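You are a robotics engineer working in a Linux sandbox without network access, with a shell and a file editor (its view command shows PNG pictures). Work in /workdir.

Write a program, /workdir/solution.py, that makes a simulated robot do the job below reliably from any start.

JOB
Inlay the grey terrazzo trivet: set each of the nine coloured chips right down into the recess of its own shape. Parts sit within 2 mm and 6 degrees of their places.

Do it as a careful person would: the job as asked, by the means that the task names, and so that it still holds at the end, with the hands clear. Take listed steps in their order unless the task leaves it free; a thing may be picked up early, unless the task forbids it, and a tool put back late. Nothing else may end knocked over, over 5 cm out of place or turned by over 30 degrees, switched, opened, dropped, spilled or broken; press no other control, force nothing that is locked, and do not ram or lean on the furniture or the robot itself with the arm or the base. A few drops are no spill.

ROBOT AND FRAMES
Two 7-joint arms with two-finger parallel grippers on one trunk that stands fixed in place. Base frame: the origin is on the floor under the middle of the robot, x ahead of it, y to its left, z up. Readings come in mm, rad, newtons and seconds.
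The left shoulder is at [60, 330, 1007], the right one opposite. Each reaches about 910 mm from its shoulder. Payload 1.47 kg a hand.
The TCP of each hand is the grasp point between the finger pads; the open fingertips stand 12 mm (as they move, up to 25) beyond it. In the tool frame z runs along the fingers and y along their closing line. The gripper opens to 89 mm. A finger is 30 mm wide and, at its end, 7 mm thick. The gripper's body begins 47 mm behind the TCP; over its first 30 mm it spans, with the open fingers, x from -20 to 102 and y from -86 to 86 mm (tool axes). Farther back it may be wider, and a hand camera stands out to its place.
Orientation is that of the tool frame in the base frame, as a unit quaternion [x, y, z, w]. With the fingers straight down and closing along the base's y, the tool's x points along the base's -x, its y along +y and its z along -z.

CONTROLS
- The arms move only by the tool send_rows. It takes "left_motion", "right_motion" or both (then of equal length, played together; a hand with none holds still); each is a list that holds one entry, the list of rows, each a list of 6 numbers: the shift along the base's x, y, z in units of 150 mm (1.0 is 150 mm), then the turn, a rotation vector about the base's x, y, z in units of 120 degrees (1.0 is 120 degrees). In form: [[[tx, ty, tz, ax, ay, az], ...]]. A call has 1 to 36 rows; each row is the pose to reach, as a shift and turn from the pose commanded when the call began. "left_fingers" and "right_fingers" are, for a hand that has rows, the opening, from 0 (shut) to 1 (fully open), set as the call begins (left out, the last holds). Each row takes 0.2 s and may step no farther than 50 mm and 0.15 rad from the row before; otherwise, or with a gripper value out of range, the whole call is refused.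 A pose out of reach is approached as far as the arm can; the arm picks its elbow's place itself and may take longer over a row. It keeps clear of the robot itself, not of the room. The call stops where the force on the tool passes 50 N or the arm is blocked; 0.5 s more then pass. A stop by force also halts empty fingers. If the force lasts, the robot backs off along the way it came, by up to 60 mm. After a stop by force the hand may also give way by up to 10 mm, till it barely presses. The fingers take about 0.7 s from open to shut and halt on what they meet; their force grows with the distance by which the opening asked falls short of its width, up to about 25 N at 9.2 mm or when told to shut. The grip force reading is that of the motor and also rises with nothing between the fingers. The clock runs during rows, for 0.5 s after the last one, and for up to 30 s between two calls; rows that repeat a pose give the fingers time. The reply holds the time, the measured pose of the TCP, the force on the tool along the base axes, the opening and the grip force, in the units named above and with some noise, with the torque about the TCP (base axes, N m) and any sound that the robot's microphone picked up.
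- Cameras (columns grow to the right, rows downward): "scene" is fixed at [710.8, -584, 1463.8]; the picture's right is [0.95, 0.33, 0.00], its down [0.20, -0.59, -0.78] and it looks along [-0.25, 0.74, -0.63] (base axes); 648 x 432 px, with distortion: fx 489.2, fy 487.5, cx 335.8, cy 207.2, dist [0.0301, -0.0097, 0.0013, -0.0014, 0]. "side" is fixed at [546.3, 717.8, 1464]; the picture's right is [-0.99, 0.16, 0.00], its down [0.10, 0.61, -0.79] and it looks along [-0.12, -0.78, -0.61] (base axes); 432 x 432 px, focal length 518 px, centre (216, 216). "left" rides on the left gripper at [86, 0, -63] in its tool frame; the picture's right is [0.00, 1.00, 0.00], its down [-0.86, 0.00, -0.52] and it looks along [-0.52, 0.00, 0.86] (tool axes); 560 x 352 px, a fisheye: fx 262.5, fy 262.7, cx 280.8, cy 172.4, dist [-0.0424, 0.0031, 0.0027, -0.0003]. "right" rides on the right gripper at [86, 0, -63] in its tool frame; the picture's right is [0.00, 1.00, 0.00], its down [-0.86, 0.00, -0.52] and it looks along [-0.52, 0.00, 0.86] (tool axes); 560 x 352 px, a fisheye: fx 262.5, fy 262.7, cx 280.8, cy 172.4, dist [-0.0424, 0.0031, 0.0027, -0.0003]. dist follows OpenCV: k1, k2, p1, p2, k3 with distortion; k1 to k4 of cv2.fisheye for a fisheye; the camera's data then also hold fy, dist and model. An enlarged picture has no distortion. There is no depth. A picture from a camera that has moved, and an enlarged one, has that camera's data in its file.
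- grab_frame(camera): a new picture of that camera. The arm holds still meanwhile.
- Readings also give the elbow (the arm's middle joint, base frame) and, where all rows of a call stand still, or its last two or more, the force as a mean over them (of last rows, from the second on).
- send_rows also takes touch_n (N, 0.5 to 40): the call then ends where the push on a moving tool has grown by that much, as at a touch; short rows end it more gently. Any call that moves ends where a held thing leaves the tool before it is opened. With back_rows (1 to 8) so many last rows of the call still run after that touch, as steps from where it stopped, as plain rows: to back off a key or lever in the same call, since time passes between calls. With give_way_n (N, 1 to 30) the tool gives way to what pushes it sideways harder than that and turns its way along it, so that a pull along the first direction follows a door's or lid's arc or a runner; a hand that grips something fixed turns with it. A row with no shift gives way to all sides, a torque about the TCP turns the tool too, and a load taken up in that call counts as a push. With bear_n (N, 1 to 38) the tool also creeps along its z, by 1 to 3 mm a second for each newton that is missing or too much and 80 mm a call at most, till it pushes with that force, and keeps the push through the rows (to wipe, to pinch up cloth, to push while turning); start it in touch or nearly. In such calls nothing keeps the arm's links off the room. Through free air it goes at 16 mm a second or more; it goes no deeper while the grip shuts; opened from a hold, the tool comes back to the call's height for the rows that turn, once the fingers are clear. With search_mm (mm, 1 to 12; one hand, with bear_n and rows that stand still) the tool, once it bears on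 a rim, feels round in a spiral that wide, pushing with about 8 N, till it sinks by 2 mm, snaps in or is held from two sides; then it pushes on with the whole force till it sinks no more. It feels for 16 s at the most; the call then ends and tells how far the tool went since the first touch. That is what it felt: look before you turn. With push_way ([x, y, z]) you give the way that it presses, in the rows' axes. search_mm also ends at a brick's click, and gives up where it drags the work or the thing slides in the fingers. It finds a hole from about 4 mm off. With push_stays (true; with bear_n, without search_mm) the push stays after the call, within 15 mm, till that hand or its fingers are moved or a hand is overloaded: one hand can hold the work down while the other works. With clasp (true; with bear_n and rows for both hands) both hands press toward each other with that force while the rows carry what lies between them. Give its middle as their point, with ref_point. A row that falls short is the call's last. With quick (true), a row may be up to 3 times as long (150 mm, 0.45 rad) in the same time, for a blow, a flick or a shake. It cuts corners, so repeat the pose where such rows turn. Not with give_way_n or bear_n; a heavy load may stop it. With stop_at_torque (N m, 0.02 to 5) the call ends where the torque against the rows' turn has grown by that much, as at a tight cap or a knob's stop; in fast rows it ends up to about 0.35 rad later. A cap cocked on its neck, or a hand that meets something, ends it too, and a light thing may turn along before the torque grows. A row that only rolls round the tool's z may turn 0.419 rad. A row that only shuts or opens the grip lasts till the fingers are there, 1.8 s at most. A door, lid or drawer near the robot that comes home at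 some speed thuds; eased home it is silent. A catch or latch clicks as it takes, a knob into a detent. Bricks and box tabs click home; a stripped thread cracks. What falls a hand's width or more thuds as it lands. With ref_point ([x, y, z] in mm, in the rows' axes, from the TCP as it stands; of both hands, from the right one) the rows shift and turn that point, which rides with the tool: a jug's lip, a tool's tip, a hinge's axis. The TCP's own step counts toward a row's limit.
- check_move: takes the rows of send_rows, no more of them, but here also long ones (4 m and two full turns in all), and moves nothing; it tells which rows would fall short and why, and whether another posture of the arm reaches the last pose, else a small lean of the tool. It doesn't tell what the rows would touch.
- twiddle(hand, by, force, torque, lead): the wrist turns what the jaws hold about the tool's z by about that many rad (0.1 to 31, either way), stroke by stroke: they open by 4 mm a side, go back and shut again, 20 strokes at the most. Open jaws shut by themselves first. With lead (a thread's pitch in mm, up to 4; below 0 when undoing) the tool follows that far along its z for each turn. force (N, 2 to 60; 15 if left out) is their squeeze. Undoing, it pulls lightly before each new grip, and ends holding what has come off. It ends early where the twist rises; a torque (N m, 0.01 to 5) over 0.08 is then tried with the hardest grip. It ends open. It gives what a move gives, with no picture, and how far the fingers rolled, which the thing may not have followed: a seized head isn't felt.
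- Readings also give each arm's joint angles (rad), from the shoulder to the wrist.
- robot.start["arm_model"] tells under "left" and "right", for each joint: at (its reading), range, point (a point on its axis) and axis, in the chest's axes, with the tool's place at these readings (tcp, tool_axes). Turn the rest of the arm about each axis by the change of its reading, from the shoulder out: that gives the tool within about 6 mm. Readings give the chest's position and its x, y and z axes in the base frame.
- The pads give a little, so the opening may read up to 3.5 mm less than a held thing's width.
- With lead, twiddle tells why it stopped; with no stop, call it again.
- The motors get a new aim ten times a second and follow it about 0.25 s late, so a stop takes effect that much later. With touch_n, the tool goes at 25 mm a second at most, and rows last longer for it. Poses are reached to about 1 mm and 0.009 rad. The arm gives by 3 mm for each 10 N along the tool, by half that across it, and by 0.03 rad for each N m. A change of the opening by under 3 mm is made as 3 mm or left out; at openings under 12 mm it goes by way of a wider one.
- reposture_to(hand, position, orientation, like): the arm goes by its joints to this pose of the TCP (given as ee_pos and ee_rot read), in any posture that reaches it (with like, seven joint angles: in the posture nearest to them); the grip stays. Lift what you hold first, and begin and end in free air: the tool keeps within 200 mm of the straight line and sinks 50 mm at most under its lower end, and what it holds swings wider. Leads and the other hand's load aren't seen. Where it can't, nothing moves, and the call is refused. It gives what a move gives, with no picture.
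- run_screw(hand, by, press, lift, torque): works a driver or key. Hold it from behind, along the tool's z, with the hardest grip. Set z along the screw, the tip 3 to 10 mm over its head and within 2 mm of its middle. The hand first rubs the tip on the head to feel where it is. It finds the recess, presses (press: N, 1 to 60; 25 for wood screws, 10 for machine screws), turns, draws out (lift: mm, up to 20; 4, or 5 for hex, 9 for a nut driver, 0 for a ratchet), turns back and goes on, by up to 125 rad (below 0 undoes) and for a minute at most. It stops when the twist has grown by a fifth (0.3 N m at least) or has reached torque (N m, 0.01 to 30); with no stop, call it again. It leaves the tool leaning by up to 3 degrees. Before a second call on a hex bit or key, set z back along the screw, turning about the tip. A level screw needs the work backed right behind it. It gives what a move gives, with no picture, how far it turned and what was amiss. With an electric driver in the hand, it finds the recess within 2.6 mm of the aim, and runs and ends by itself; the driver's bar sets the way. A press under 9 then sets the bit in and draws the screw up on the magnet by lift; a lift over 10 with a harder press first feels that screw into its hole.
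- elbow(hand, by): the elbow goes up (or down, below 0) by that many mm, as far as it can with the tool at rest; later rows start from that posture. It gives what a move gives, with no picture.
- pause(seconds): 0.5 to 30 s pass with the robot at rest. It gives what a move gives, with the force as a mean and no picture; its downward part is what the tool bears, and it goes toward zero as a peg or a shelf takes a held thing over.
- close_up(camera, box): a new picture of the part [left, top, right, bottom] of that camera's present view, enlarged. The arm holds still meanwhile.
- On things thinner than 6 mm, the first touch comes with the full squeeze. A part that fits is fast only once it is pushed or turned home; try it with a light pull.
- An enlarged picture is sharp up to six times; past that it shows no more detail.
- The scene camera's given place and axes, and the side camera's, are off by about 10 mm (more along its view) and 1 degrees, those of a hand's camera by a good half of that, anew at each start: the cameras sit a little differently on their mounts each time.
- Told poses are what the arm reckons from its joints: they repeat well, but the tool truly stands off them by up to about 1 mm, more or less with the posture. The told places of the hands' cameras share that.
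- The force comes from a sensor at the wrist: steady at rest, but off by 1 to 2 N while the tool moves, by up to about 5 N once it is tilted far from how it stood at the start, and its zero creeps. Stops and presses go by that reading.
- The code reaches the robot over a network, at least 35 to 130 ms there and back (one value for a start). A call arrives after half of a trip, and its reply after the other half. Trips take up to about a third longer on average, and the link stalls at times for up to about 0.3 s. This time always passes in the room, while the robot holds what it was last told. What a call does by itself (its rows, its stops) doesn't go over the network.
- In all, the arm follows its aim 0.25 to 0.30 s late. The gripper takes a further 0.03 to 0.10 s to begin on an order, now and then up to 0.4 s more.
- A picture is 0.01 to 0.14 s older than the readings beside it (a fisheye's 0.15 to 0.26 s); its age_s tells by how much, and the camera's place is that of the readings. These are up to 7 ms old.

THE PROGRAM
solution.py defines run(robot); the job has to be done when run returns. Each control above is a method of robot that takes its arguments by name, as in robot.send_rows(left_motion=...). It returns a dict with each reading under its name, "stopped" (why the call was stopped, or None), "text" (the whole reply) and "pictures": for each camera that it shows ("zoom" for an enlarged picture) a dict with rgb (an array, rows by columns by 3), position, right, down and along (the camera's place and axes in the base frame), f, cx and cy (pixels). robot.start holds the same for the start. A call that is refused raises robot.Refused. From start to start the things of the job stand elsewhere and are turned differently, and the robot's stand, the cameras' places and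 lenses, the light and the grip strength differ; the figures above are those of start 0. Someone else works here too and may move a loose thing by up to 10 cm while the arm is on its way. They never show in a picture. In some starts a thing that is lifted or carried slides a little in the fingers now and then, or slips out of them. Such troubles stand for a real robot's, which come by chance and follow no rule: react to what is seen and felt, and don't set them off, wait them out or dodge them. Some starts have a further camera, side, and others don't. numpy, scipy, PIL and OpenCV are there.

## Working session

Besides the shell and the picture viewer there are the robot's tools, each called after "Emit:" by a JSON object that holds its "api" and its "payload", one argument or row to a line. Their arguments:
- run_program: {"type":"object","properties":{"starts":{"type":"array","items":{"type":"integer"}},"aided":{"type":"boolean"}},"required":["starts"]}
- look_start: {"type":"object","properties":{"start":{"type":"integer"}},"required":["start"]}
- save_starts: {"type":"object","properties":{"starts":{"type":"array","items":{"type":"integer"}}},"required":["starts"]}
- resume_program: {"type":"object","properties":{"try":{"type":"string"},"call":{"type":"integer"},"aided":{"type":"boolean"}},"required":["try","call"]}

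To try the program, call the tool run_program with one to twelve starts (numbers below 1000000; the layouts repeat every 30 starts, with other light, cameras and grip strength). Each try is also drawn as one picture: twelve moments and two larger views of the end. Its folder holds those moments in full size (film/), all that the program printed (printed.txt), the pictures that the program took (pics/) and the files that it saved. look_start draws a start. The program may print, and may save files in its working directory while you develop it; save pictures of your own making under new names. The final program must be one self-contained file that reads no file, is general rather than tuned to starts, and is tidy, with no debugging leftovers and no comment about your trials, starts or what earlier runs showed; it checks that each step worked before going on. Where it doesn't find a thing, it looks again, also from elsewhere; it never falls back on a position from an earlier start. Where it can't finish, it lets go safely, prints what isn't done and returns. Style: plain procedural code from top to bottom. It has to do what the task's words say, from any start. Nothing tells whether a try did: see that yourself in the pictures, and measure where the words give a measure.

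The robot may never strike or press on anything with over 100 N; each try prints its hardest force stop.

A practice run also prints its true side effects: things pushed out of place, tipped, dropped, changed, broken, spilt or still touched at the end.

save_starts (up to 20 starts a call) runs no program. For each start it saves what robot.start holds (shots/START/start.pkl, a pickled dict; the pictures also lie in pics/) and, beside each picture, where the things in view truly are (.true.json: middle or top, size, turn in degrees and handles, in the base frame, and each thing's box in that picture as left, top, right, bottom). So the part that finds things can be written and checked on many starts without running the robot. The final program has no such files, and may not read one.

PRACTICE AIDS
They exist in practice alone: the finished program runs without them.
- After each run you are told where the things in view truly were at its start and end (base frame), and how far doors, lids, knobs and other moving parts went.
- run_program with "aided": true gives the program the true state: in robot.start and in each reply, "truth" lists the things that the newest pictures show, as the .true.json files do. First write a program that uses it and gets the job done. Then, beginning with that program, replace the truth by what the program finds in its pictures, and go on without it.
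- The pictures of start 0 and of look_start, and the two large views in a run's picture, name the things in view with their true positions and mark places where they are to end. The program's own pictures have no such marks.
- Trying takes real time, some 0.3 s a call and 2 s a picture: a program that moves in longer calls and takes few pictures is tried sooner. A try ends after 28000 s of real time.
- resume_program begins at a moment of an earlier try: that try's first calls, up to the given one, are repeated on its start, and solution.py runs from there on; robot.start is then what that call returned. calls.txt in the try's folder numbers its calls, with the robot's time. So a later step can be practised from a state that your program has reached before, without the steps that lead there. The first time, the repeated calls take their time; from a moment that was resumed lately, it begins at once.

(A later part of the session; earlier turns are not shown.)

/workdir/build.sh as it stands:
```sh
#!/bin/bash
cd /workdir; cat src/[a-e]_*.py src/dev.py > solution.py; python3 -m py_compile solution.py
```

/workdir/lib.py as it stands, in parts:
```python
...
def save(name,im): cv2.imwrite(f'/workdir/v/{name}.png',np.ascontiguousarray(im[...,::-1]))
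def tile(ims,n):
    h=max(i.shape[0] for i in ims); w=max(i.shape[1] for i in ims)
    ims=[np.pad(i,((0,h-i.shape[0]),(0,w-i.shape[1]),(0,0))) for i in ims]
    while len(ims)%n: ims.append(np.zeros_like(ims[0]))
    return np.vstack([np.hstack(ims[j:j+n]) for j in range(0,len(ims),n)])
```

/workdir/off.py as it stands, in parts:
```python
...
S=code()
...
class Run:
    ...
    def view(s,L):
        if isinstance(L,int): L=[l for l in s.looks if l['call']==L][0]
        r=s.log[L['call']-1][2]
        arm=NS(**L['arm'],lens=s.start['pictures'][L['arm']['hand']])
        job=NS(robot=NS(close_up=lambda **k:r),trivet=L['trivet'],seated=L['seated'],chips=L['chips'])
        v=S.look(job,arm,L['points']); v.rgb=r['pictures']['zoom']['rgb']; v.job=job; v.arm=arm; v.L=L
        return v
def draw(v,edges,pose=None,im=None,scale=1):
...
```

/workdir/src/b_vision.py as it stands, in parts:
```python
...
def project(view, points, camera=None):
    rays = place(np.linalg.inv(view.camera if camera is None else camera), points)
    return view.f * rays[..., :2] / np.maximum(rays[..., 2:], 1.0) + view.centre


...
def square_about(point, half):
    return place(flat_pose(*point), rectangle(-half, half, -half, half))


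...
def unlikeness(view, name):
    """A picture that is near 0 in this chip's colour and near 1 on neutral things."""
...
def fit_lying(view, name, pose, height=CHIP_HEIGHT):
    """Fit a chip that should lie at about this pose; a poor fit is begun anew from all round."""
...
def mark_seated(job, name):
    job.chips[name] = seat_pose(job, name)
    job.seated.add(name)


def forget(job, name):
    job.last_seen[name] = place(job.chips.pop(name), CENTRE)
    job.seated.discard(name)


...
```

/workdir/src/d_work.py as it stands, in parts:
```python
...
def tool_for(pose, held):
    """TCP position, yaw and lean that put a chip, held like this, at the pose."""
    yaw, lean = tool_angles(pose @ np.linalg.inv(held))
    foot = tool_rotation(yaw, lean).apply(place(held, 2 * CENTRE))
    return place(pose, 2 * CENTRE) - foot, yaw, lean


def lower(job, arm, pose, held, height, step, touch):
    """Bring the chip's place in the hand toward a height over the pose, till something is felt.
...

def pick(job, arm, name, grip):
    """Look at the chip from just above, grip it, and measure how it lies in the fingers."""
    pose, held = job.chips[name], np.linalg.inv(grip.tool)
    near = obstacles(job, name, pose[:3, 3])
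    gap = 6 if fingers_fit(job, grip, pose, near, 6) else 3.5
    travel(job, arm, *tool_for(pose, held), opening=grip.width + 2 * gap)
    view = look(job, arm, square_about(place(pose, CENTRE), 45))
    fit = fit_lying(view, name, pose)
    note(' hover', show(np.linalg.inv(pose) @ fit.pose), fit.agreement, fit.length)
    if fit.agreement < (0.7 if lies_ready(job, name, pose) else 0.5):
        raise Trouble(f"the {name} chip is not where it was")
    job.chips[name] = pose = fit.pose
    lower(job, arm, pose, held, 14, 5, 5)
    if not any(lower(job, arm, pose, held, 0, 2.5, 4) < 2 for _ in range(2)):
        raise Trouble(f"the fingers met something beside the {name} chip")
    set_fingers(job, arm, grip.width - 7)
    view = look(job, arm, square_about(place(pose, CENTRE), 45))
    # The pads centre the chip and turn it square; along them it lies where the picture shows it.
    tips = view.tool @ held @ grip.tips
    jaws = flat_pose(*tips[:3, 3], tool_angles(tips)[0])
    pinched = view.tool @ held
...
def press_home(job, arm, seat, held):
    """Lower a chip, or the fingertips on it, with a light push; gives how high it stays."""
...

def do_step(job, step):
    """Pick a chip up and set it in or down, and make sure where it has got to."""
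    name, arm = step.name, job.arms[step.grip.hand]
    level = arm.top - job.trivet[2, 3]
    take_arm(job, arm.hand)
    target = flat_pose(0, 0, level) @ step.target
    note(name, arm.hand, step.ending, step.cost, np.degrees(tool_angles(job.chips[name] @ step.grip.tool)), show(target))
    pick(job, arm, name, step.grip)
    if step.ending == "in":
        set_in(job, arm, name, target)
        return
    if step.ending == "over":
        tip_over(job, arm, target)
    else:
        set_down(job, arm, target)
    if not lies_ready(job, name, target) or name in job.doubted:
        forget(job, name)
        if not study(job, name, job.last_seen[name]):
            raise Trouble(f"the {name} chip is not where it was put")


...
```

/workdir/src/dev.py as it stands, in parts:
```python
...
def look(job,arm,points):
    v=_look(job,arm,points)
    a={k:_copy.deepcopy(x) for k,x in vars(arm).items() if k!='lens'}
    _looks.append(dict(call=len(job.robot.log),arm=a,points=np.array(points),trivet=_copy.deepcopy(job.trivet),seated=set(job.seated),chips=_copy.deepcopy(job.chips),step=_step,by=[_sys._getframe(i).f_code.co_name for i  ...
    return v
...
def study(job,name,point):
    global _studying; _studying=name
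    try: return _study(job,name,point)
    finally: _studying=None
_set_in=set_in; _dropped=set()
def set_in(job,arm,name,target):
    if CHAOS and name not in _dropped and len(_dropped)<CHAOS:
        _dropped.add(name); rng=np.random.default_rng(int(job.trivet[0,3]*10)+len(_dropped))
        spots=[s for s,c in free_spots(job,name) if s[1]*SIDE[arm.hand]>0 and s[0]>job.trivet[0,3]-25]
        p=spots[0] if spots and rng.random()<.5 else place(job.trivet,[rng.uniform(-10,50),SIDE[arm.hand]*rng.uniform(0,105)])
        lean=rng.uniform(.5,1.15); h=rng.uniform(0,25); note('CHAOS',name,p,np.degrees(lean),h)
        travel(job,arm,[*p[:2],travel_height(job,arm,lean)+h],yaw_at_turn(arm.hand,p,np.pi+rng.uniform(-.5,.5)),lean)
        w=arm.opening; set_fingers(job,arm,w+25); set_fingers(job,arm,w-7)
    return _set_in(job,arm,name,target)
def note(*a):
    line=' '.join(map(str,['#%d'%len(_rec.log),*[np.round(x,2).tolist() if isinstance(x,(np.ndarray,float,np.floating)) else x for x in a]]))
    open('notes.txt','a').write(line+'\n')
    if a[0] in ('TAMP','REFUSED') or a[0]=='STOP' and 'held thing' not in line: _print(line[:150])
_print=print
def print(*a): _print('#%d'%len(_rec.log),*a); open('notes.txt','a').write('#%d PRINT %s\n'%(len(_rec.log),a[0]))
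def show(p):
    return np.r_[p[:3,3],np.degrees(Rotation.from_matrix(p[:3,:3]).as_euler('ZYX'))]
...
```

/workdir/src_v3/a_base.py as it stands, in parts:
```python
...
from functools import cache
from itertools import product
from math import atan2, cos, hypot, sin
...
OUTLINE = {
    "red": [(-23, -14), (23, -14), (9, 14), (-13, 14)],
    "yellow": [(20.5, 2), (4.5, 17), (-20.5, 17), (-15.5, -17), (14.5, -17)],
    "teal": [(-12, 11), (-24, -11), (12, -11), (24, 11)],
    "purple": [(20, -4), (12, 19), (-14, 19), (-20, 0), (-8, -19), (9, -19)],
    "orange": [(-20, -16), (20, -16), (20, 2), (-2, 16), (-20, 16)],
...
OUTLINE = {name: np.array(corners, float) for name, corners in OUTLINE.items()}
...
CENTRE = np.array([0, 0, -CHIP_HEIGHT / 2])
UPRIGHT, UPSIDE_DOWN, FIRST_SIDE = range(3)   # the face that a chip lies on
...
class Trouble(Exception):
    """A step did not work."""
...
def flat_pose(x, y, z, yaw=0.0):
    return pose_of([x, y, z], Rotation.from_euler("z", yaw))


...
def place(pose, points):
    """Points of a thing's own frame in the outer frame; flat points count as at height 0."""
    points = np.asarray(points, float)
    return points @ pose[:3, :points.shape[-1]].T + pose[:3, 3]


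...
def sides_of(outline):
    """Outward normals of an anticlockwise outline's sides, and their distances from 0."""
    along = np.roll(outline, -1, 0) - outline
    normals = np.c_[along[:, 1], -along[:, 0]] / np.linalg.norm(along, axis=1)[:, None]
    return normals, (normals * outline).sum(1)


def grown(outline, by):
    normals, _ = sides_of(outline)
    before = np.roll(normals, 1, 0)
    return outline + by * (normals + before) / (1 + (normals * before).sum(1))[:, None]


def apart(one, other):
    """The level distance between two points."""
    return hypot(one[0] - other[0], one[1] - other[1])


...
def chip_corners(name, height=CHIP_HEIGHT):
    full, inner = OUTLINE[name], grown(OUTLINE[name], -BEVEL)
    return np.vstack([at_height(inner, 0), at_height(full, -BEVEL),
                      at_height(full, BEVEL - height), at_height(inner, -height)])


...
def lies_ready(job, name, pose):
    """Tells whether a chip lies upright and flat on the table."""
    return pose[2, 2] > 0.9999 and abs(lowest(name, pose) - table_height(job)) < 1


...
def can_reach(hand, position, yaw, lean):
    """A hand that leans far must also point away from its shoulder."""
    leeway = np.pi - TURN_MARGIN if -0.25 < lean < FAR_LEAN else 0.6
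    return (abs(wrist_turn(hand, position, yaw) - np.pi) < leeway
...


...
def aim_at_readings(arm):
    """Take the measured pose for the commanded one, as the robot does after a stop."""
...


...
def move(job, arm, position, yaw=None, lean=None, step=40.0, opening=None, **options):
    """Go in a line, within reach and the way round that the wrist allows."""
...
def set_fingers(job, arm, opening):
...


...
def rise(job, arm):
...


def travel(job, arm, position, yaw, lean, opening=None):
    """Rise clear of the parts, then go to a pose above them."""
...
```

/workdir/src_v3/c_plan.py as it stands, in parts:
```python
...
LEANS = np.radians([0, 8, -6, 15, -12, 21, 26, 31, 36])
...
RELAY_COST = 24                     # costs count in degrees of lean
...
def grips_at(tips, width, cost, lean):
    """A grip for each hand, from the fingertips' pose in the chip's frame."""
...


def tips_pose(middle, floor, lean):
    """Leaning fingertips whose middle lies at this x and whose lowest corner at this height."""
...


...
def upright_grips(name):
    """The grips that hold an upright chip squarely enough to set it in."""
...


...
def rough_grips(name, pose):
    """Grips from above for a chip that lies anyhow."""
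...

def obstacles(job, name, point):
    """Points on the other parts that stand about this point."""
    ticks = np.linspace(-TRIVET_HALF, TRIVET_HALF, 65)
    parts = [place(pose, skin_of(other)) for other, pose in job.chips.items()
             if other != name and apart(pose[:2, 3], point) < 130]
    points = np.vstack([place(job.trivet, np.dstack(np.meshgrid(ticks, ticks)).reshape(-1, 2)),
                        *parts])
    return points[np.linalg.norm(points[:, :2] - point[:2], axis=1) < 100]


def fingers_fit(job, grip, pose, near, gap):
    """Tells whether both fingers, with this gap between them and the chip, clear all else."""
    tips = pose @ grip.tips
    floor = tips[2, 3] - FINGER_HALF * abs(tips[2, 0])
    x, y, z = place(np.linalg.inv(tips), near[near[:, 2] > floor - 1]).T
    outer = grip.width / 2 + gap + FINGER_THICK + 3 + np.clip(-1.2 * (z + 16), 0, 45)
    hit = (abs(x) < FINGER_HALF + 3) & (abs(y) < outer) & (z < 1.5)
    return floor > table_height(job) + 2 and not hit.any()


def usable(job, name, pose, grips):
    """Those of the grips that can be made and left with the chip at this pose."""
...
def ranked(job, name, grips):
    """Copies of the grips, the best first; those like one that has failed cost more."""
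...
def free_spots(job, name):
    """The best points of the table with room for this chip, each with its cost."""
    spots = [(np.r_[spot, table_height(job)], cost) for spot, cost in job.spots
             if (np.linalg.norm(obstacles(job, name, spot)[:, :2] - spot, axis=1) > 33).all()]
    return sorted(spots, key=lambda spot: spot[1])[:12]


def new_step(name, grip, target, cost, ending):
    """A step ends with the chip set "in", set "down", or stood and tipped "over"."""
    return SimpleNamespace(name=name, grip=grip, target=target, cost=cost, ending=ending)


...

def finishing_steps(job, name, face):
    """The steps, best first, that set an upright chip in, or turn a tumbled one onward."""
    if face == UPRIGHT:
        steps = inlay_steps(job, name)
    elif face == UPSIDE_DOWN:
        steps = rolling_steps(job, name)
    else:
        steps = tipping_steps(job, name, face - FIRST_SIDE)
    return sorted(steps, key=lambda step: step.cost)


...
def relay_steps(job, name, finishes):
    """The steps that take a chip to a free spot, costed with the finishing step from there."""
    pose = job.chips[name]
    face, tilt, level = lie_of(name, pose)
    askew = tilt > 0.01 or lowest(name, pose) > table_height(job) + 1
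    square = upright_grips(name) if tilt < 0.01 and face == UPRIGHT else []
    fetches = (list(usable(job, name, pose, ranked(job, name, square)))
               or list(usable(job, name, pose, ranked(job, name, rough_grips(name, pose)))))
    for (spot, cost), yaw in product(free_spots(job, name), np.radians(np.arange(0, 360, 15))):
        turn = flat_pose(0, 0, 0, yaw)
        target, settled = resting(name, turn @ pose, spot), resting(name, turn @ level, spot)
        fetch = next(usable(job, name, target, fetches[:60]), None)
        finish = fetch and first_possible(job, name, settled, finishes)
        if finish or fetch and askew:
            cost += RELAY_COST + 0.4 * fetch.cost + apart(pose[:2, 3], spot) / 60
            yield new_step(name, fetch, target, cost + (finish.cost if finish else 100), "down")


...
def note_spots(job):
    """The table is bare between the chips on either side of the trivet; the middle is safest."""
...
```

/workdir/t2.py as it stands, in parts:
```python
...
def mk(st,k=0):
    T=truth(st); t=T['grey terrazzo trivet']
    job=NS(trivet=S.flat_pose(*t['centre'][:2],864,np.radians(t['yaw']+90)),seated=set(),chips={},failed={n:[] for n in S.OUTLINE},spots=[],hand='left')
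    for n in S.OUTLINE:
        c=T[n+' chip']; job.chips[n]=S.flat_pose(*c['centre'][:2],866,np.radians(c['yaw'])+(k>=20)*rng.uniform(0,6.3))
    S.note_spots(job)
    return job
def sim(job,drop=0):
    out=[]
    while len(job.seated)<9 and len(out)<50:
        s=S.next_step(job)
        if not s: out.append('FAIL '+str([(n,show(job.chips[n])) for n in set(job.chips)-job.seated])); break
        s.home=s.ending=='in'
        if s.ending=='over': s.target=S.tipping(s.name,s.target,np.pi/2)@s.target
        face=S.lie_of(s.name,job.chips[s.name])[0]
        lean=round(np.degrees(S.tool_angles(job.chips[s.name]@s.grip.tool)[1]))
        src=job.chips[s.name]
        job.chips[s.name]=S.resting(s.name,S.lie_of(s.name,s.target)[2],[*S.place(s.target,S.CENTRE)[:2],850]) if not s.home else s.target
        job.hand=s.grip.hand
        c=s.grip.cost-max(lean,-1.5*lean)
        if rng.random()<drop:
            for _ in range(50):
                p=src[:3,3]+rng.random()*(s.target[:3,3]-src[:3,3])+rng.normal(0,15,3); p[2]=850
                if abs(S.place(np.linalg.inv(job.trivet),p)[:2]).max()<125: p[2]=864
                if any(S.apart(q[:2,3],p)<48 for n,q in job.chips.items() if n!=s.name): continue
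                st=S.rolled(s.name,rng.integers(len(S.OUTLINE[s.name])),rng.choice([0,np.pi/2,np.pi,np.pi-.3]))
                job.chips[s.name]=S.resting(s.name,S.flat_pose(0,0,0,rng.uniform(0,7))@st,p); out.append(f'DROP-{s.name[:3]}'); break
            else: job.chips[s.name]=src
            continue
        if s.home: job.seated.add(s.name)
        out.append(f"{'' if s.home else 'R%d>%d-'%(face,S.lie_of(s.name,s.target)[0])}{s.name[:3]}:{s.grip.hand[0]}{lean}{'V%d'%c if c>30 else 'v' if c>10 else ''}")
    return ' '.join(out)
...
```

```bash
cd /workdir && cat > t13.py <<'EOF'
# a chip lying against the trivet or against another chip: is there a plan?
from t2 import *
import t2
rng=np.random.default_rng(int(sys.argv[1])); mode=sys.argv[3]
bad=0;N=int(sys.argv[2]); costs=[]
for k in range(N):
    job=mk(k%20); names=list(S.OUTLINE); name=names[k%9]
    others=[n for n in names if n!=name]; rng.shuffle(others)
    for n in others[:rng.integers(0,9) if mode=='t' else rng.integers(0,6)]: S.mark_seated(job,n)
    for _ in range(100):
        gap=rng.uniform(0,3)
        if mode=='t':
            side=rng.choice([0,1,3,1,3])*np.pi/2
            flush=rng.random()<.4
            nrm=S.sides_of(S.OUTLINE[name])[0]; n0=nrm[rng.integers(len(nrm))]
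            yaw=np.pi-np.arctan2(n0[1],n0[0]) if flush else rng.uniform(0,7)
            p=S.flat_pose(0,0,2,yaw); x=96+gap-S.place(p,S.OUTLINE[name])[:,0].min()
            pose=job.trivet@S.flat_pose(0,0,0,side)@S.flat_pose(x,rng.uniform(-90,90),0)@p
        else:
            o=rng.choice([n for n in others if n not in job.seated]); a=rng.uniform(0,7); p=S.flat_pose(0,0,0,rng.uniform(0,7))
            for d in np.arange(20,60,.5):
                pose=S.flat_pose(*(job.chips[o][:3,3]+d*np.array([np.cos(a),np.sin(a),0])))@p
                if cv2.intersectConvexConvex(np.float32(S.place(pose,S.grown(S.OUTLINE[name],gap))[:,:2]),np.float32(S.place(job.chips[o],S.OUTLINE[o])[:,:2]))[0]<=0: break
            if abs(S.place(np.linalg.inv(job.trivet)@pose,S.OUTLINE[name])[:,:2]).max(1).min()<97 or pose[0,3]<job.trivet[0,3]-105: continue
        if all(cv2.intersectConvexConvex(np.float32(S.place(pose,S.OUTLINE[name])[:,:2]),np.float32(S.place(q,S.OUTLINE[n])[:,:2]))[0]<=0 for n,q in job.chips.items() if n!=name): break
    job.chips[name]=pose
    t2.rng=rng
    o=sim(job)
    if 'FAIL' in o: bad+=1; print(k,name,show(np.linalg.inv(job.trivet)@pose),o[-200:],flush=True)
print(mode,'bad',bad,'of',N)
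EOF
(timeout 550 python3 t13.py 1 150 t > /tmp/t.txt 2>&1 &) ; timeout 550 python3 t13.py 2 150 c > /tmp/c.txt 2>&1; sleep 5; cat /tmp/t.txt /tmp/c.txt | cut -c1-260
```

```text
47 teal [52.32, 113.26, 2.0, -27.29, 0.0, 0.0] yel:l0 FAIL [('teal', [667.32, 178.26, 866.0, -27.29, 0.0, 0.0])]
65 teal [108.21, 40.08, 2.0, 90.0, 0.0, 0.0] yel:l-6 blu:r0 ora:r15 FAIL [('teal', [746.74, 78.83, 866.0, 92.0, 0.0, 0.0])]
74 teal [113.17, -10.02, 2.0, 67.77, 0.0, 0.0] pin:l0 R0>0-bla:r0 bla:r0 FAIL [('teal', [761.75, -55.97, 866.0, 65.77, 0.0, 0.0])]
85 orange [4.82, -110.14, 2.0, 36.49, 0.0, 0.0] pin:l0 blu:r0 pur:r15 FAIL [('orange', [648.66, -74.9, 866.0, 38.49, 0.0, 0.0])]
124 pink [112.97, -69.58, 2.0, -146.82, 0.0, 0.0] FAIL [('pink', [703.65, -146.83, 866.0, -153.82, 0.0, 0.0])]
t bad 5 of 150
111 purple [119.5, 15.78, 2.0, 8.63, 0.0, 0.0] pin:l8 red:l15 gre:r0 blu:r0 ora:r8 yel:l31 FAIL [('purple', [774.98, -42.4, 866.0, 6.63, 0.0, 0.0]), ('black', [786.0, -85.0, 866.0, 97.0, 0.0, 0.0])]
c bad 1 of 150
```

```bash
cd /workdir && rm -rf src_v3 && cp -r src src_v3 && python3 - <<'EOF'
p='src/c_plan.py'; s=open(p).read()
s=s.replace('''def obstacles(job, name, point):''','''def pressing_grips(pose):
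    """The closed fingertips on the middle of a flat chip's upper face."""
    top = np.linalg.inv(pose) @ flat_pose(*place(pose, CENTRE) - CENTRE)
    return [grip for yaw, lean in product(np.radians(np.arange(0, 360, 30)), LEANS)
            for grip in grips_at(top @ flat_pose(0, 0, 0, yaw)
                                 @ tips_pose(-11 * np.sign(lean), 0, lean), 0, 0, lean)]


def obstacles(job, name, point):''')
s=s.replace('''def fingers_fit(job, grip, pose, near, gap):''','''def room_at(job, name, point):
    """The level distance from a point to the nearest other part, where that is near at all."""
    return np.linalg.norm(obstacles(job, name, point)[:, :2] - point[:2], axis=1).min(initial=40)


def fingers_fit(job, grip, pose, near, gap):''')
s=s.replace('''             if (np.linalg.norm(obstacles(job, name, spot)[:, :2] - spot, axis=1) > 33).all()]''','''             if room_at(job, name, spot) > 33]''')
s=s.replace('''"""A step ends with the chip set "in", set "down", or stood and tipped "over"."""''','''"""A step ends with the chip set "in", set "down", tipped "over" or slid "clear"."""''')
s=s.replace('''def finishing_steps(job, name, face):''','''def sliding_steps(job, name):
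    """Steps that slide a hemmed-in chip to more room, but never toward the bench's edge."""
    pose = job.chips[name]
    grips = list(usable(job, name, pose, ranked(job, name, pressing_grips(pose))))
    for way in np.radians(np.arange(0, 360, 15)):
        target = flat_pose(20 * cos(way), 20 * sin(way), 0) @ pose
        gain = room_at(job, name, target[:3, 3]) - room_at(job, name, pose[:3, 3])
        if gain > 8 and target[0, 3] > min(pose[0, 3] - 1, job.strip[0] + 50):
            for grip in islice(usable(job, name, target, grips), 1):
                yield new_step(name, grip, target, 2 * RELAY_COST + grip.cost / 2 - gain, "clear")


def finishing_steps(job, name, face):''')
s=s.replace('''    fetches = (list(usable(job, name, pose, ranked(job, name, square)))
               or list(usable(job, name, pose, ranked(job, name, rough_grips(name, pose)))))
''','''    fetches = list(usable(job, name, pose, ranked(job, name, square)))
    if not fetches:
        fetches = list(usable(job, name, pose, ranked(job, name, rough_grips(name, pose))))
        if not askew and (face == UPRIGHT or face == UPSIDE_DOWN and not fetches):
            yield from sliding_steps(job, name)
''')
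open(p,'w').write(s)
p='src/a_base.py'; s=open(p).read()
s=s.replace("from itertools import product","from itertools import islice, product")
open(p,'w').write(s)
p='src/d_work.py'; s=open(p).read()
old=s[s.index('def pick(job, arm, name, grip):'):s.index('    lower(job, arm, pose, held, 14, 5, 5)')]
new='''def hover(job, arm, name, held, opening):
    """Bring the hand over a chip, and measure its pose anew from there."""
    pose = job.chips[name]
    travel(job, arm, *tool_for(pose, held), opening=opening)
    fit = fit_lying(look(job, arm, square_about(place(pose, CENTRE), 45)), name, pose)
    note(' hover', show(np.linalg.inv(pose) @ fit.pose), fit.agreement, fit.length)
    if fit.agreement < (0.7 if lies_ready(job, name, pose) else 0.5):
        raise Trouble(f"the {name} chip is not where it was")
    job.chips[name] = fit.pose
    return fit.pose


def pick(job, arm, name, grip):
    """Grip a chip, and measure how it lies in the fingers."""
    pose, held = job.chips[name], np.linalg.inv(grip.tool)
    gap = 6 if fingers_fit(job, grip, pose, obstacles(job, name, pose[:3, 3]), 6) else 3.5
    pose = hover(job, arm, name, held, grip.width + 2 * gap)
'''
s=s.replace(old,new)
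s=s.replace('''def do_step(job, step):
    """Pick a chip up and set it in or down, and make sure where it has got to."""''','''def slide(job, arm, name, grip, target):
    """Press on a chip with the closed fingertips, and draw it over the table."""
    held = np.linalg.inv(grip.tool)
    pose = hover(job, arm, name, held, 50)
    set_fingers(job, arm, 0)
    if abs(press_home(job, arm, pose, held)) > 2:
        raise Trouble(f"the {name} chip was not felt under the fingertips")
    move(job, arm, arm.aim + target[:3, 3] - pose[:3, 3], step=2, bear_n=5, push_way=[0, 0, -1])
    aim_at_readings(arm)
    rise(job, arm)
    forget(job, name)
    if not study(job, name, target[:3, 3]) or apart(job.chips[name][:2, 3], pose[:2, 3]) < 7:
        raise Trouble(f"the {name} chip did not slide")


def do_step(job, step):
    """Bring a chip to the step's target, and make sure where it has got to."""''')
s=s.replace('''    pick(job, arm, name, step.grip)
    if step.ending == "in":''','''    if step.ending == "clear":
        slide(job, arm, name, step.grip, target)
        return
    pick(job, arm, name, step.grip)
    if step.ending == "in":''')
open(p,'w').write(s)
p='src/dev.py'; s=open(p).read()
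s=s.replace("CHAOS=0","CHAOS=0\nHEM=3")
s=s.replace('''    return _set_in(job,arm,name,target)''','''    if HEM and name not in _dropped and len(_dropped)<HEM and name in ('teal','green','black','red','pink','orange'):
        rng=np.random.default_rng(int(job.trivet[0,3]*10)+len(_dropped)); nrm=sides_of(OUTLINE[name])[0]
        for _ in range(300):
            n0=nrm[rng.integers(len(nrm))]; p=flat_pose(0,0,2,np.pi-atan2(n0[1],n0[0])+rng.choice([0,0,.3,-.3]))
            pose=job.trivet@flat_pose(0,0,0,rng.choice([0,1,3])*np.pi/2)@flat_pose(97.5-place(p,OUTLINE[name])[:,0].min(),rng.uniform(-70,70),0)@p
            pos,yaw,lean=tool_for(pose,arm.load.pose)
            if can_reach(arm.hand,pos+[0,0,30],yaw,lean) and all(apart(q[:2,3],pose[:2,3])>68 for q in job.chips.values()):
                job.chips[name]=pose; free=any(usable(job,name,pose,upright_grips(name))); del job.chips[name]
                if free: continue
                _dropped.add(name); note('CHAOS',name,show(pose))
                travel(job,arm,pos,yaw,lean); lower(job,arm,pose,arm.load.pose,9,3,5)
                w=arm.opening; set_fingers(job,arm,w+6); rise(job,arm); set_fingers(job,arm,w-7)
                break
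    return _set_in(job,arm,name,target)''')
s=s.replace("if a[0] in ('TAMP','REFUSED')","if a[0] in ('TAMP','REFUSED','CHAOS') or len(a)>2 and isinstance(a[2],str) and a[2]=='clear'")
open(p,'w').write(s)
p='t2.py'; s=open(p).read()
s=s.replace("    S.note_spots(job)\n","    S.note_spots(job); job.strip=job.trivet[0,3]+S.STRIP\n")
s=s.replace("'R%d>%d-'%","('SLIDE' if s.ending=='clear' else '')+'R%d>%d-'%")
open(p,'w').write(s)
p='t13.py'; s=open(p).read()
s=s.replace("    if 'FAIL' in o:","    costs.append(o.count('SLIDE'))\n    if 'FAIL' in o:").replace("'of',N)","'of',N,np.bincount(costs))")
open(p,'w').write(s)
EOF
./build.sh; (timeout 550 python3 t13.py 1 150 t > /tmp/t.txt 2>&1 &) ; timeout 550 python3 t13.py 2 150 c > /tmp/c.txt 2>&1; sleep 15; cat /tmp/t.txt /tmp/c.txt | cut -c1-260; python3 t2.py 0 60 0 | grep -c "SLIDE\|FAIL"
```

```text
t bad 0 of 150 [93 56  1]
c bad 0 of 150 [119  31]
0
```

Emit:
{"api": "run_program", "payload": {
  "starts": [0,2,7,8],
  "aided": true
}}

```text
start 0: the program ran to its end; ended at 811 s after 419 calls; force stops 0; side effects: none; picture: runs/019_start0/film.png
truly, at the start (base frame, mm): grey terrazzo trivet middle [610.0, 50.0, 857.0], turned -90.0 degrees; red chip middle [559.0, -105.0, 858.0], turned -86.0 degrees; yellow chip middle [595.0, 231.0, 858.0], turned 61.0 degrees; teal chip middle [619.0, 294.0, 858.0], turned -20.0 degrees; purple chip middle [669.0, -181.0, 858.0], turned 106.0 degrees; orange chip middle [708.0, -101.0, 858.0], turned -103.0 degrees; green chip middle [519.0, 277.0, 858.0], turned 171.0 degrees; blue chip middle [530.0, -186.0, 858.0], turned -140.0 degrees; pink chip middle [684.0, 237.0, 858.0], turned 102.0 degrees; black chip middle [616.0, -114.0,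 858.0], turned 109.0 degrees
truly, at the end (base frame, mm): grey terrazzo trivet middle [610.0, 50.0, 857.0], turned -90.0 degrees; red chip middle [674.0, 116.0, 866.0], turned -70.0 degrees; yellow chip middle [674.0, 53.0, 866.0], turned 25.0 degrees; teal chip middle [671.0, -11.0, 866.0], turned -129.0 degrees; purple chip middle [610.0, 110.0, 866.0], turned -25.0 degrees; orange chip middle [610.0, 48.0, 866.0], turned -104.0 degrees; green chip middle [611.0, -11.0, 866.0], turned -39.0 degrees; blue chip middle [551.0, 111.0, 866.0], turned 70.0 degrees; pink chip middle [552.0, 55.0, 866.0], turned 110.0 degrees; black chip middle [548.0, -10.0, 866.0], turned 9.0 degrees
truly, parts that move: spray bottle trigger turns from 0 (shut) to 20 (open) degrees: -0 at the start, -0 to -0 on the way, -0 at the end
#48 CHAOS red [662.4, 164.0, 866.35, -133.72, 0.0, 0.0]
#54 Looking again: the red chip slipped out of the fingers.
#80 Looking again: the yellow chip is not where it was.
#135 CHAOS pink [569.78, 165.76, 866.35, -179.97, 0.0, 0.0]
#141 Looking again: the pink chip slipped out of the fingers.
#180 CHAOS teal [721.46, 116.23, 866.35, 72.84, 0.0, 0.0]
#186 Looking again: the teal chip slipped out of the fingers.
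#315 red left clear 28.0 [90.0, -0.0] [661.06, 183.09, 866.35, -133.45, 0.0, 0.0]
#330 pink left clear 28.01 [30.0, -0.0] [573.29, 184.57, 866.35, 179.29, 0.0, 0.0]
#365 teal left clear 32.0 [180.0, 8.0] [741.27, 116.74, 866.35, 74.29, 0.0, 0.0]
#419 All nine chips are set in.
calls 419 cpu 62 wall 1226 clock 810.5

start 2: the program ran to its end; ended at 853 s after 436 calls; force stops 0; side effects: none; picture: runs/019_start2/film.png
truly, at the start (base frame, mm): grey terrazzo trivet middle [614.0, -53.0, 857.0], turned -91.0 degrees; red chip middle [533.0, -199.0, 858.0], turned -23.0 degrees; yellow chip middle [634.0, 117.0, 858.0], turned 140.0 degrees; teal chip middle [592.0, 198.0, 858.0], turned 90.0 degrees; purple chip middle [629.0, -327.0, 858.0], turned 51.0 degrees; orange chip middle [717.0, -270.0, 858.0], turned 60.0 degrees; green chip middle [544.0, 140.0, 858.0], turned -100.0 degrees; blue chip middle [535.0, -309.0, 858.0], turned -161.0 degrees; pink chip middle [669.0, 211.0, 858.0], turned 178.0 degrees; black chip middle [643.0, -217.0, 858.0], turned -78.0 degrees
truly, at the end (base frame, mm): grey terrazzo trivet middle [614.0, -53.0, 857.0], turned -91.0 degrees; red chip middle [678.0, 12.0, 866.0], turned -71.0 degrees; yellow chip middle [678.0, -52.0, 866.0], turned 24.0 degrees; teal chip middle [673.0, -115.0, 866.0], turned 49.0 degrees; purple chip middle [614.0, 6.0, 866.0], turned -26.0 degrees; orange chip middle [614.0, -55.0, 866.0], turned -105.0 degrees; green chip middle [614.0, -115.0, 866.0], turned -41.0 degrees; blue chip middle [556.0, 9.0, 866.0], turned 69.0 degrees; pink chip middle [555.0, -48.0, 866.0], turned 109.0 degrees; black chip middle [551.0, -113.0, 866.0], turned 9.0 degrees
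truly, parts that move: spray bottle trigger turns from 0 (shut) to 20 (open) degrees: -0 at the start, -0 to -0 on the way, -0 at the end
#40 Looking again: the pink chip is not where it was.
#68 CHAOS red [677.24, 56.3, 866.06, -1.31, 0.0, 0.0]
#74 Looking again: the red chip slipped out of the fingers.
#108 CHAOS pink [578.6, 58.59, 866.06, -58.13, 0.0, 0.0]
#115 Looking again: the pink chip slipped out of the fingers.
#208 CHAOS green [590.65, 56.28, 865.96, 178.69, 0.0, 0.0]
#214 Looking again: the green chip slipped out of the fingers.
#327 green right clear 28.0 [-0.0, -0.0] [592.0, 74.83, 865.96, 178.75, 0.0, 0.0]
#364 red left clear 28.02 [30.0, -0.0] [677.06, 77.19, 866.06, -2.23, 0.0, 0.0]
#387 Looking again: the red chip slipped out of the fingers.
#436 All nine chips are set in.
calls 436 cpu 60 wall 1314 clock 853.4

start 7: the program ran to its end; ended at 1522 s after 733 calls; force stops 0; side effects: none; picture: runs/019_start7/film.png
truly, at the start (base frame, mm): grey terrazzo trivet middle [615.0, 65.0, 857.0], turned -90.0 degrees; red chip middle [513.0, -104.0, 858.0], turned 101.0 degrees; yellow chip middle [644.0, 219.0, 858.0], turned -64.0 degrees; teal chip middle [504.0, 298.0, 858.0], turned -104.0 degrees; purple chip middle [591.0, -199.0, 858.0], turned 11.0 degrees; orange chip middle [698.0, -144.0, 858.0], turned -23.0 degrees; green chip middle [528.0, 212.0, 858.0], turned -146.0 degrees; blue chip middle [525.0, -186.0, 858.0], turned -49.0 degrees; pink chip middle [604.0, 288.0, 858.0], turned -66.0 degrees; black chip middle [582.0, -70.0, 858.0], turned 90.0 degrees
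truly, at the end (base frame, mm): grey terrazzo trivet middle [615.0, 65.0, 857.0], turned -90.0 degrees; red chip middle [678.0, 131.0, 866.0], turned -69.0 degrees; yellow chip middle [678.0, 68.0, 866.0], turned 25.0 degrees; teal chip middle [677.0, 5.0, 866.0], turned -130.0 degrees; purple chip middle [614.0, 125.0, 866.0], turned -26.0 degrees; orange chip middle [615.0, 63.0, 866.0], turned -105.0 degrees; green chip middle [617.0, 3.0, 866.0], turned -40.0 degrees; blue chip middle [556.0, 126.0, 866.0], turned 70.0 degrees; pink chip middle [557.0, 69.0, 866.0], turned 111.0 degrees; black chip middle [554.0, 4.0, 866.0], turned 10.0 degrees
#46 CHAOS red [588.76, 176.13, 866.34, 0.49, 0.0, 0.0]
#52 Looking again: the red chip slipped out of the fingers.
#97 Looking again: the green chip is not where it was.
#130 CHAOS black [550.97, -51.37, 866.34, -72.41, 0.0, 0.0]
#137 Looking again: the black chip slipped out of the fingers.
#195 CHAOS pink [674.31, 175.07, 866.34, 65.21, 0.0, 0.0]
#202 Looking again: the pink chip slipped out of the fingers.
#318 pink left clear 28.0 [30.0, -0.0] [677.47, 193.39, 866.34, 64.98, 0.0, 0.0]
#321 Looking again: the pink chip is not where it was.
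#354 pink left clear 28.0 [90.0, -0.0] [677.27, 193.3, 866.34, 65.11, 0.0, 0.0]
#356 Looking again: the pink chip is not where it was.
#394 pink left clear 28.0 [120.0, -0.0] [677.42, 193.3, 866.34, 64.99, 0.0, 0.0]
#396 Looking again: the pink chip is not where it was.
#432 pink left clear 28.0 [150.0, -0.0] [677.43, 193.47, 866.34, 65.13, 0.0, 0.0]
#434 Looking again: the pink chip is not where it was.
#467 pink left clear 28.0 [180.0, -0.0] [677.34, 193.46, 866.34, 65.24, 0.0, 0.0]
#498 red left clear 28.0 [30.0, -0.0] [590.07, 195.62, 866.34, 2.19, 0.0, 0.0]
#502 Looking again: the red chip is not where it was.
#532 red left clear 28.0 [60.0, -0.0] [590.24, 195.86, 866.34, 2.3, 0.0, 0.0]
#535 Looking again: the red chip is not where it was.
#564 red left clear 28.0 [90.0, -0.0] [589.99, 195.49, 866.34, 2.27, 0.0, 0.0]
#566 Looking again: the red chip is not where it was.
#595 red left clear 28.0 [120.0, -0.0] [589.89, 195.36, 866.34, 2.37, 0.0, 0.0]
#597 Looking again: the red chip is not where it was.
#626 red left clear 28.0 [150.0, -0.0] [590.08, 195.4, 866.34, 2.14, 0.0, 0.0]
#628 Looking again: the red chip is not where it was.
#657 red left clear 28.0 [-150.0, -0.0] [589.95, 195.18, 866.34, 2.39, 0.0, 0.0]
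#691 black left clear 28.02 [-0.0, -0.0] [551.08, -70.78, 866.34, -71.52, 0.0, 0.0]
#733 All nine chips are set in.
calls 733 cpu 159 wall 2219 clock 1521.8

start 8: the program ran to its end; ended at 793 s after 398 calls; force stops 0; side effects: none; picture: runs/019_start8/film.png
truly, at the start (base frame, mm): grey terrazzo trivet middle [664.0, 104.0, 857.0], turned -91.0 degrees; red chip middle [595.0, -37.0, 858.0], turned 3.0 degrees; yellow chip middle [727.0, 280.0, 858.0], turned -126.0 degrees; teal chip middle [630.0, 387.0, 858.0], turned -126.0 degrees; purple chip middle [722.0, -119.0, 858.0], turned -92.0 degrees; orange chip middle [757.0, -46.0, 858.0], turned 136.0 degrees; green chip middle [557.0, 246.0, 858.0], turned 9.0 degrees; blue chip middle [591.0, -97.0, 858.0], turned 127.0 degrees; pink chip middle [630.0, 276.0, 858.0], turned 0.0 degrees; black chip middle [674.0, -49.0, 858.0], turned 86.0 degrees
truly, at the end (base frame, mm): grey terrazzo trivet middle [664.0, 104.0, 857.0], turned -91.0 degrees; red chip middle [729.0, 169.0, 866.0], turned -71.0 degrees; yellow chip middle [729.0, 105.0, 866.0], turned 24.0 degrees; teal chip middle [724.0, 42.0, 866.0], turned -131.0 degrees; purple chip middle [666.0, 163.0, 866.0], turned -26.0 degrees; orange chip middle [664.0, 102.0, 866.0], turned -107.0 degrees; green chip middle [664.0, 42.0, 866.0], turned -41.0 degrees; blue chip middle [607.0, 166.0, 866.0], turned 69.0 degrees; pink chip middle [606.0, 109.0, 866.0], turned 109.0 degrees; black chip middle [601.0, 44.0, 866.0], turned 9.0 degrees
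truly, parts that move: spray bottle trigger turns from 0 (shut) to 20 (open) degrees: -0 at the start, -0 to -0 on the way, -0 at the end
#50 CHAOS red [594.31, -9.61, 865.8, 44.94, 0.0, 0.0]
#56 Looking again: the red chip slipped out of the fingers.
#84 CHAOS black [668.86, -8.46, 865.11, 164.92, 0.0, 0.0]
#90 Looking again: the black chip slipped out of the fingers.
#129 CHAOS green [682.34, 217.0, 865.8, -18.49, 0.0, 0.0]
#135 Looking again: the green chip slipped out of the fingers.
#253 red left clear 28.01 [-0.0, -0.0] [591.95, -29.46, 865.8, 48.08, 0.0, 0.0]
#288 green left clear 28.03 [30.0, -0.0] [682.76, 236.2, 865.8, -19.86, 0.0, -0.0]
#323 black right clear 28.01 [60.0, -0.0] [666.9, -33.38, 865.11, 156.21, 0.0, 0.0]
#398 All nine chips are set in.
calls 398 cpu 57 wall 1216 clock 792.7
```

```bash
cd /workdir && grep -h "hover\|STUDY pink\|STUDY red" runs/019_start7/notes.txt | cut -c1-150 | tail -42; cat > t12.py <<'EOF'
from off import *
ims=[];b=[]
R=Run(19,7)
for c,name in ((321,'pink'),(396,'pink'),(502,'red')):
    v=R.view(c); pose=v.L['chips'][name]; f=S.fit_lying(v,name,pose); im=draw(v,f.edges)
    cv2.polylines(im,[cv2.convexHull(np.int32(S.project(v,S.place(f.pose,S.chip_corners(name)))))],True,(0,0,255),1)
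    ims.append(im); b.append(draw(v,f.edges,im=S.unlikeness(v,name)))
save('a',tile(ims+b,3))
EOF
python3 t12.py
```

```text
#97  hover [-2.48, 0.0, -0.0, -4.84, -0.0, -0.0] 0.02 4.0
#116 STUDY red [589.14, 171.85, 866.34] [590.2, 175.39, 866.56, 2.08, 1.26, -0.47] 0 1.35 0.22 0.73 342.0
#126  hover [0.71, -0.15, -0.01, 0.07, 0.02, -0.0] 0.94 152.0
#157 STUDY red [587.14, 171.85, 866.34] [590.09, 175.54, 866.6, 2.39, 0.44, -1.74] 0 1.8 0.26 0.72 334.0
#175  hover [1.88, 0.12, -0.01, 0.58, -0.02, 0.0] 1.0 174.0
#191  hover [0.34, 0.43, 0.0, -0.18, 0.02, -0.01] 1.0 168.0
#222 STUDY red [587.14, 171.85, 866.34] [590.02, 175.37, 866.72, 2.29, -0.55, -0.55] 0 0.78 0.38 0.76 354.0
#238 STUDY pink [671.14, 175.85, 866.34] [677.39, 173.26, 866.96, 64.99, -1.12, -0.09] 0 1.12 0.62 0.76 360.0
#247  hover [0.03, -0.7, -0.01, 0.26, -0.01, 0.0] 1.0 160.0
#263  hover [0.1, 0.68, 0.02, 0.04, -0.01, -0.0] 1.0 164.0
#285  hover [0.97, 0.28, -0.0, 0.19, -0.0, 0.01] 1.0 174.0
#301  hover [1.39, -0.22, -0.0, -0.18, 0.0, -0.0] 1.0 168.0
#321  hover [0.95, -0.23, 0.0, 0.44, -0.0, -0.0] 0.67 112.0
#340 STUDY red [589.14, 171.85, 866.34] [590.0, 175.49, 866.81, 2.19, -0.13, -0.6] 0 0.61 0.47 0.8 374.0
#347 STUDY pink [673.14, 173.85, 866.34] [677.28, 173.37, 867.27, 65.1, 0.46, -0.19] 0 0.5 0.92 0.66 312.0
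#356  hover [0.89, -0.03, -0.0, 0.18, 0.01, -0.01] 0.63 106.0
#378 STUDY red [589.14, 171.85, 866.34] [590.2, 175.26, 866.47, 2.17, 0.31, -0.5] 0 0.58 0.13 0.79 368.0
#385 STUDY pink [673.14, 170.85, 866.34] [677.39, 173.19, 866.46, 64.99, -0.84, 0.09] 0 0.84 0.12 0.81 384.0
#396  hover [1.05, 0.19, -0.0, 0.14, 0.02, 0.0] 0.64 106.0
#415 STUDY red [589.14, 171.85, 866.34] [589.83, 175.3, 866.57, 2.41, -1.35, 1.51] 0 2.03 0.24 0.73 336.0
#422 STUDY pink [677.14, 170.85, 866.34] [677.39, 173.43, 866.51, 65.13, -0.36, -0.22] 0 0.43 0.17 0.71 336.0
#434  hover [0.54, 0.57, -0.0, 0.03, 0.01, -0.0] 0.68 114.0
#453 STUDY red [589.14, 171.85, 866.34] [589.96, 175.59, 866.55, 2.19, -0.85, 0.18] 0 0.87 0.21 0.79 366.0
#460 STUDY pink [673.14, 170.85, 866.34] [677.33, 173.33, 866.26, 65.24, -0.93, 0.34] 0 0.99 -0.08 0.74 350.0
#469  hover [-0.61, -0.28, 0.0, 0.08, -0.0, -0.0] 0.89 150.0
#482 STUDY pink [677.34, 193.46, 866.34] [677.93, 193.36, 866.75, 65.34, 0.62, -0.14] 0 0.63 0.4 1.0 470.0
#484  hover [-0.18, -0.07, 0.0, -0.09, -0.01, -0.01] 1.0 168.0
#502  hover [0.71, 1.37, -0.01, -1.67, -0.01, 0.0] 0.69 114.0
#525 STUDY red [589.14, 171.85, 866.34] [590.0, 175.64, 867.14, 2.28, -1.78, 1.46] 0 2.3 0.81 0.79 366.0
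#535  hover [0.17, 0.18, -0.0, -0.03, -0.0, 0.0] 0.63 104.0
#557 STUDY red [589.14, 170.85, 866.34] [589.88, 175.37, 866.64, 2.26, -0.86, 0.81] 0 1.18 0.3 0.74 346.0
#566  hover [0.24, 0.19, -0.0, 0.0, 0.0, -0.01] 0.61 102.0
#588 STUDY red [589.14, 171.85, 866.34] [589.76, 175.26, 866.61, 2.36, -0.96, 0.71] 0 1.19 0.27 0.75 350.0
#597  hover [0.14, 0.19, -0.0, -0.03, 0.0, -0.01] 0.58 96.0
#619 STUDY red [589.14, 171.85, 866.34] [590.07, 175.45, 866.6, 2.14, -0.09, -0.41] 0 0.42 0.26 0.79 370.0
#628  hover [0.19, 0.18, -0.0, -0.01, 0.0, 0.0] 0.64 106.0
#650 STUDY red [589.14, 171.85, 866.34] [589.8, 175.18, 866.34, 2.39, -1.1, -0.07] 0 1.1 0.0 0.71 332.0
#659  hover [0.23, -0.03, 0.0, -0.22, -0.0, 0.01] 1.0 166.0
#672 STUDY red [589.95, 195.18, 866.34] [589.68, 195.31, 867.04, 2.3, 0.09, -0.68] 0 0.68 0.7 0.92 428.0
#677  hover [-0.26, 0.19, -0.0, 0.03, -0.02, 0.0] 1.0 164.0
#693  hover [-0.45, 0.55, 0.01, -1.31, -0.01, 0.0] 0.85 140.0
#712  hover [-0.86, 0.22, -0.0, -0.1, -0.01, -0.01] 0.9 146.0
```

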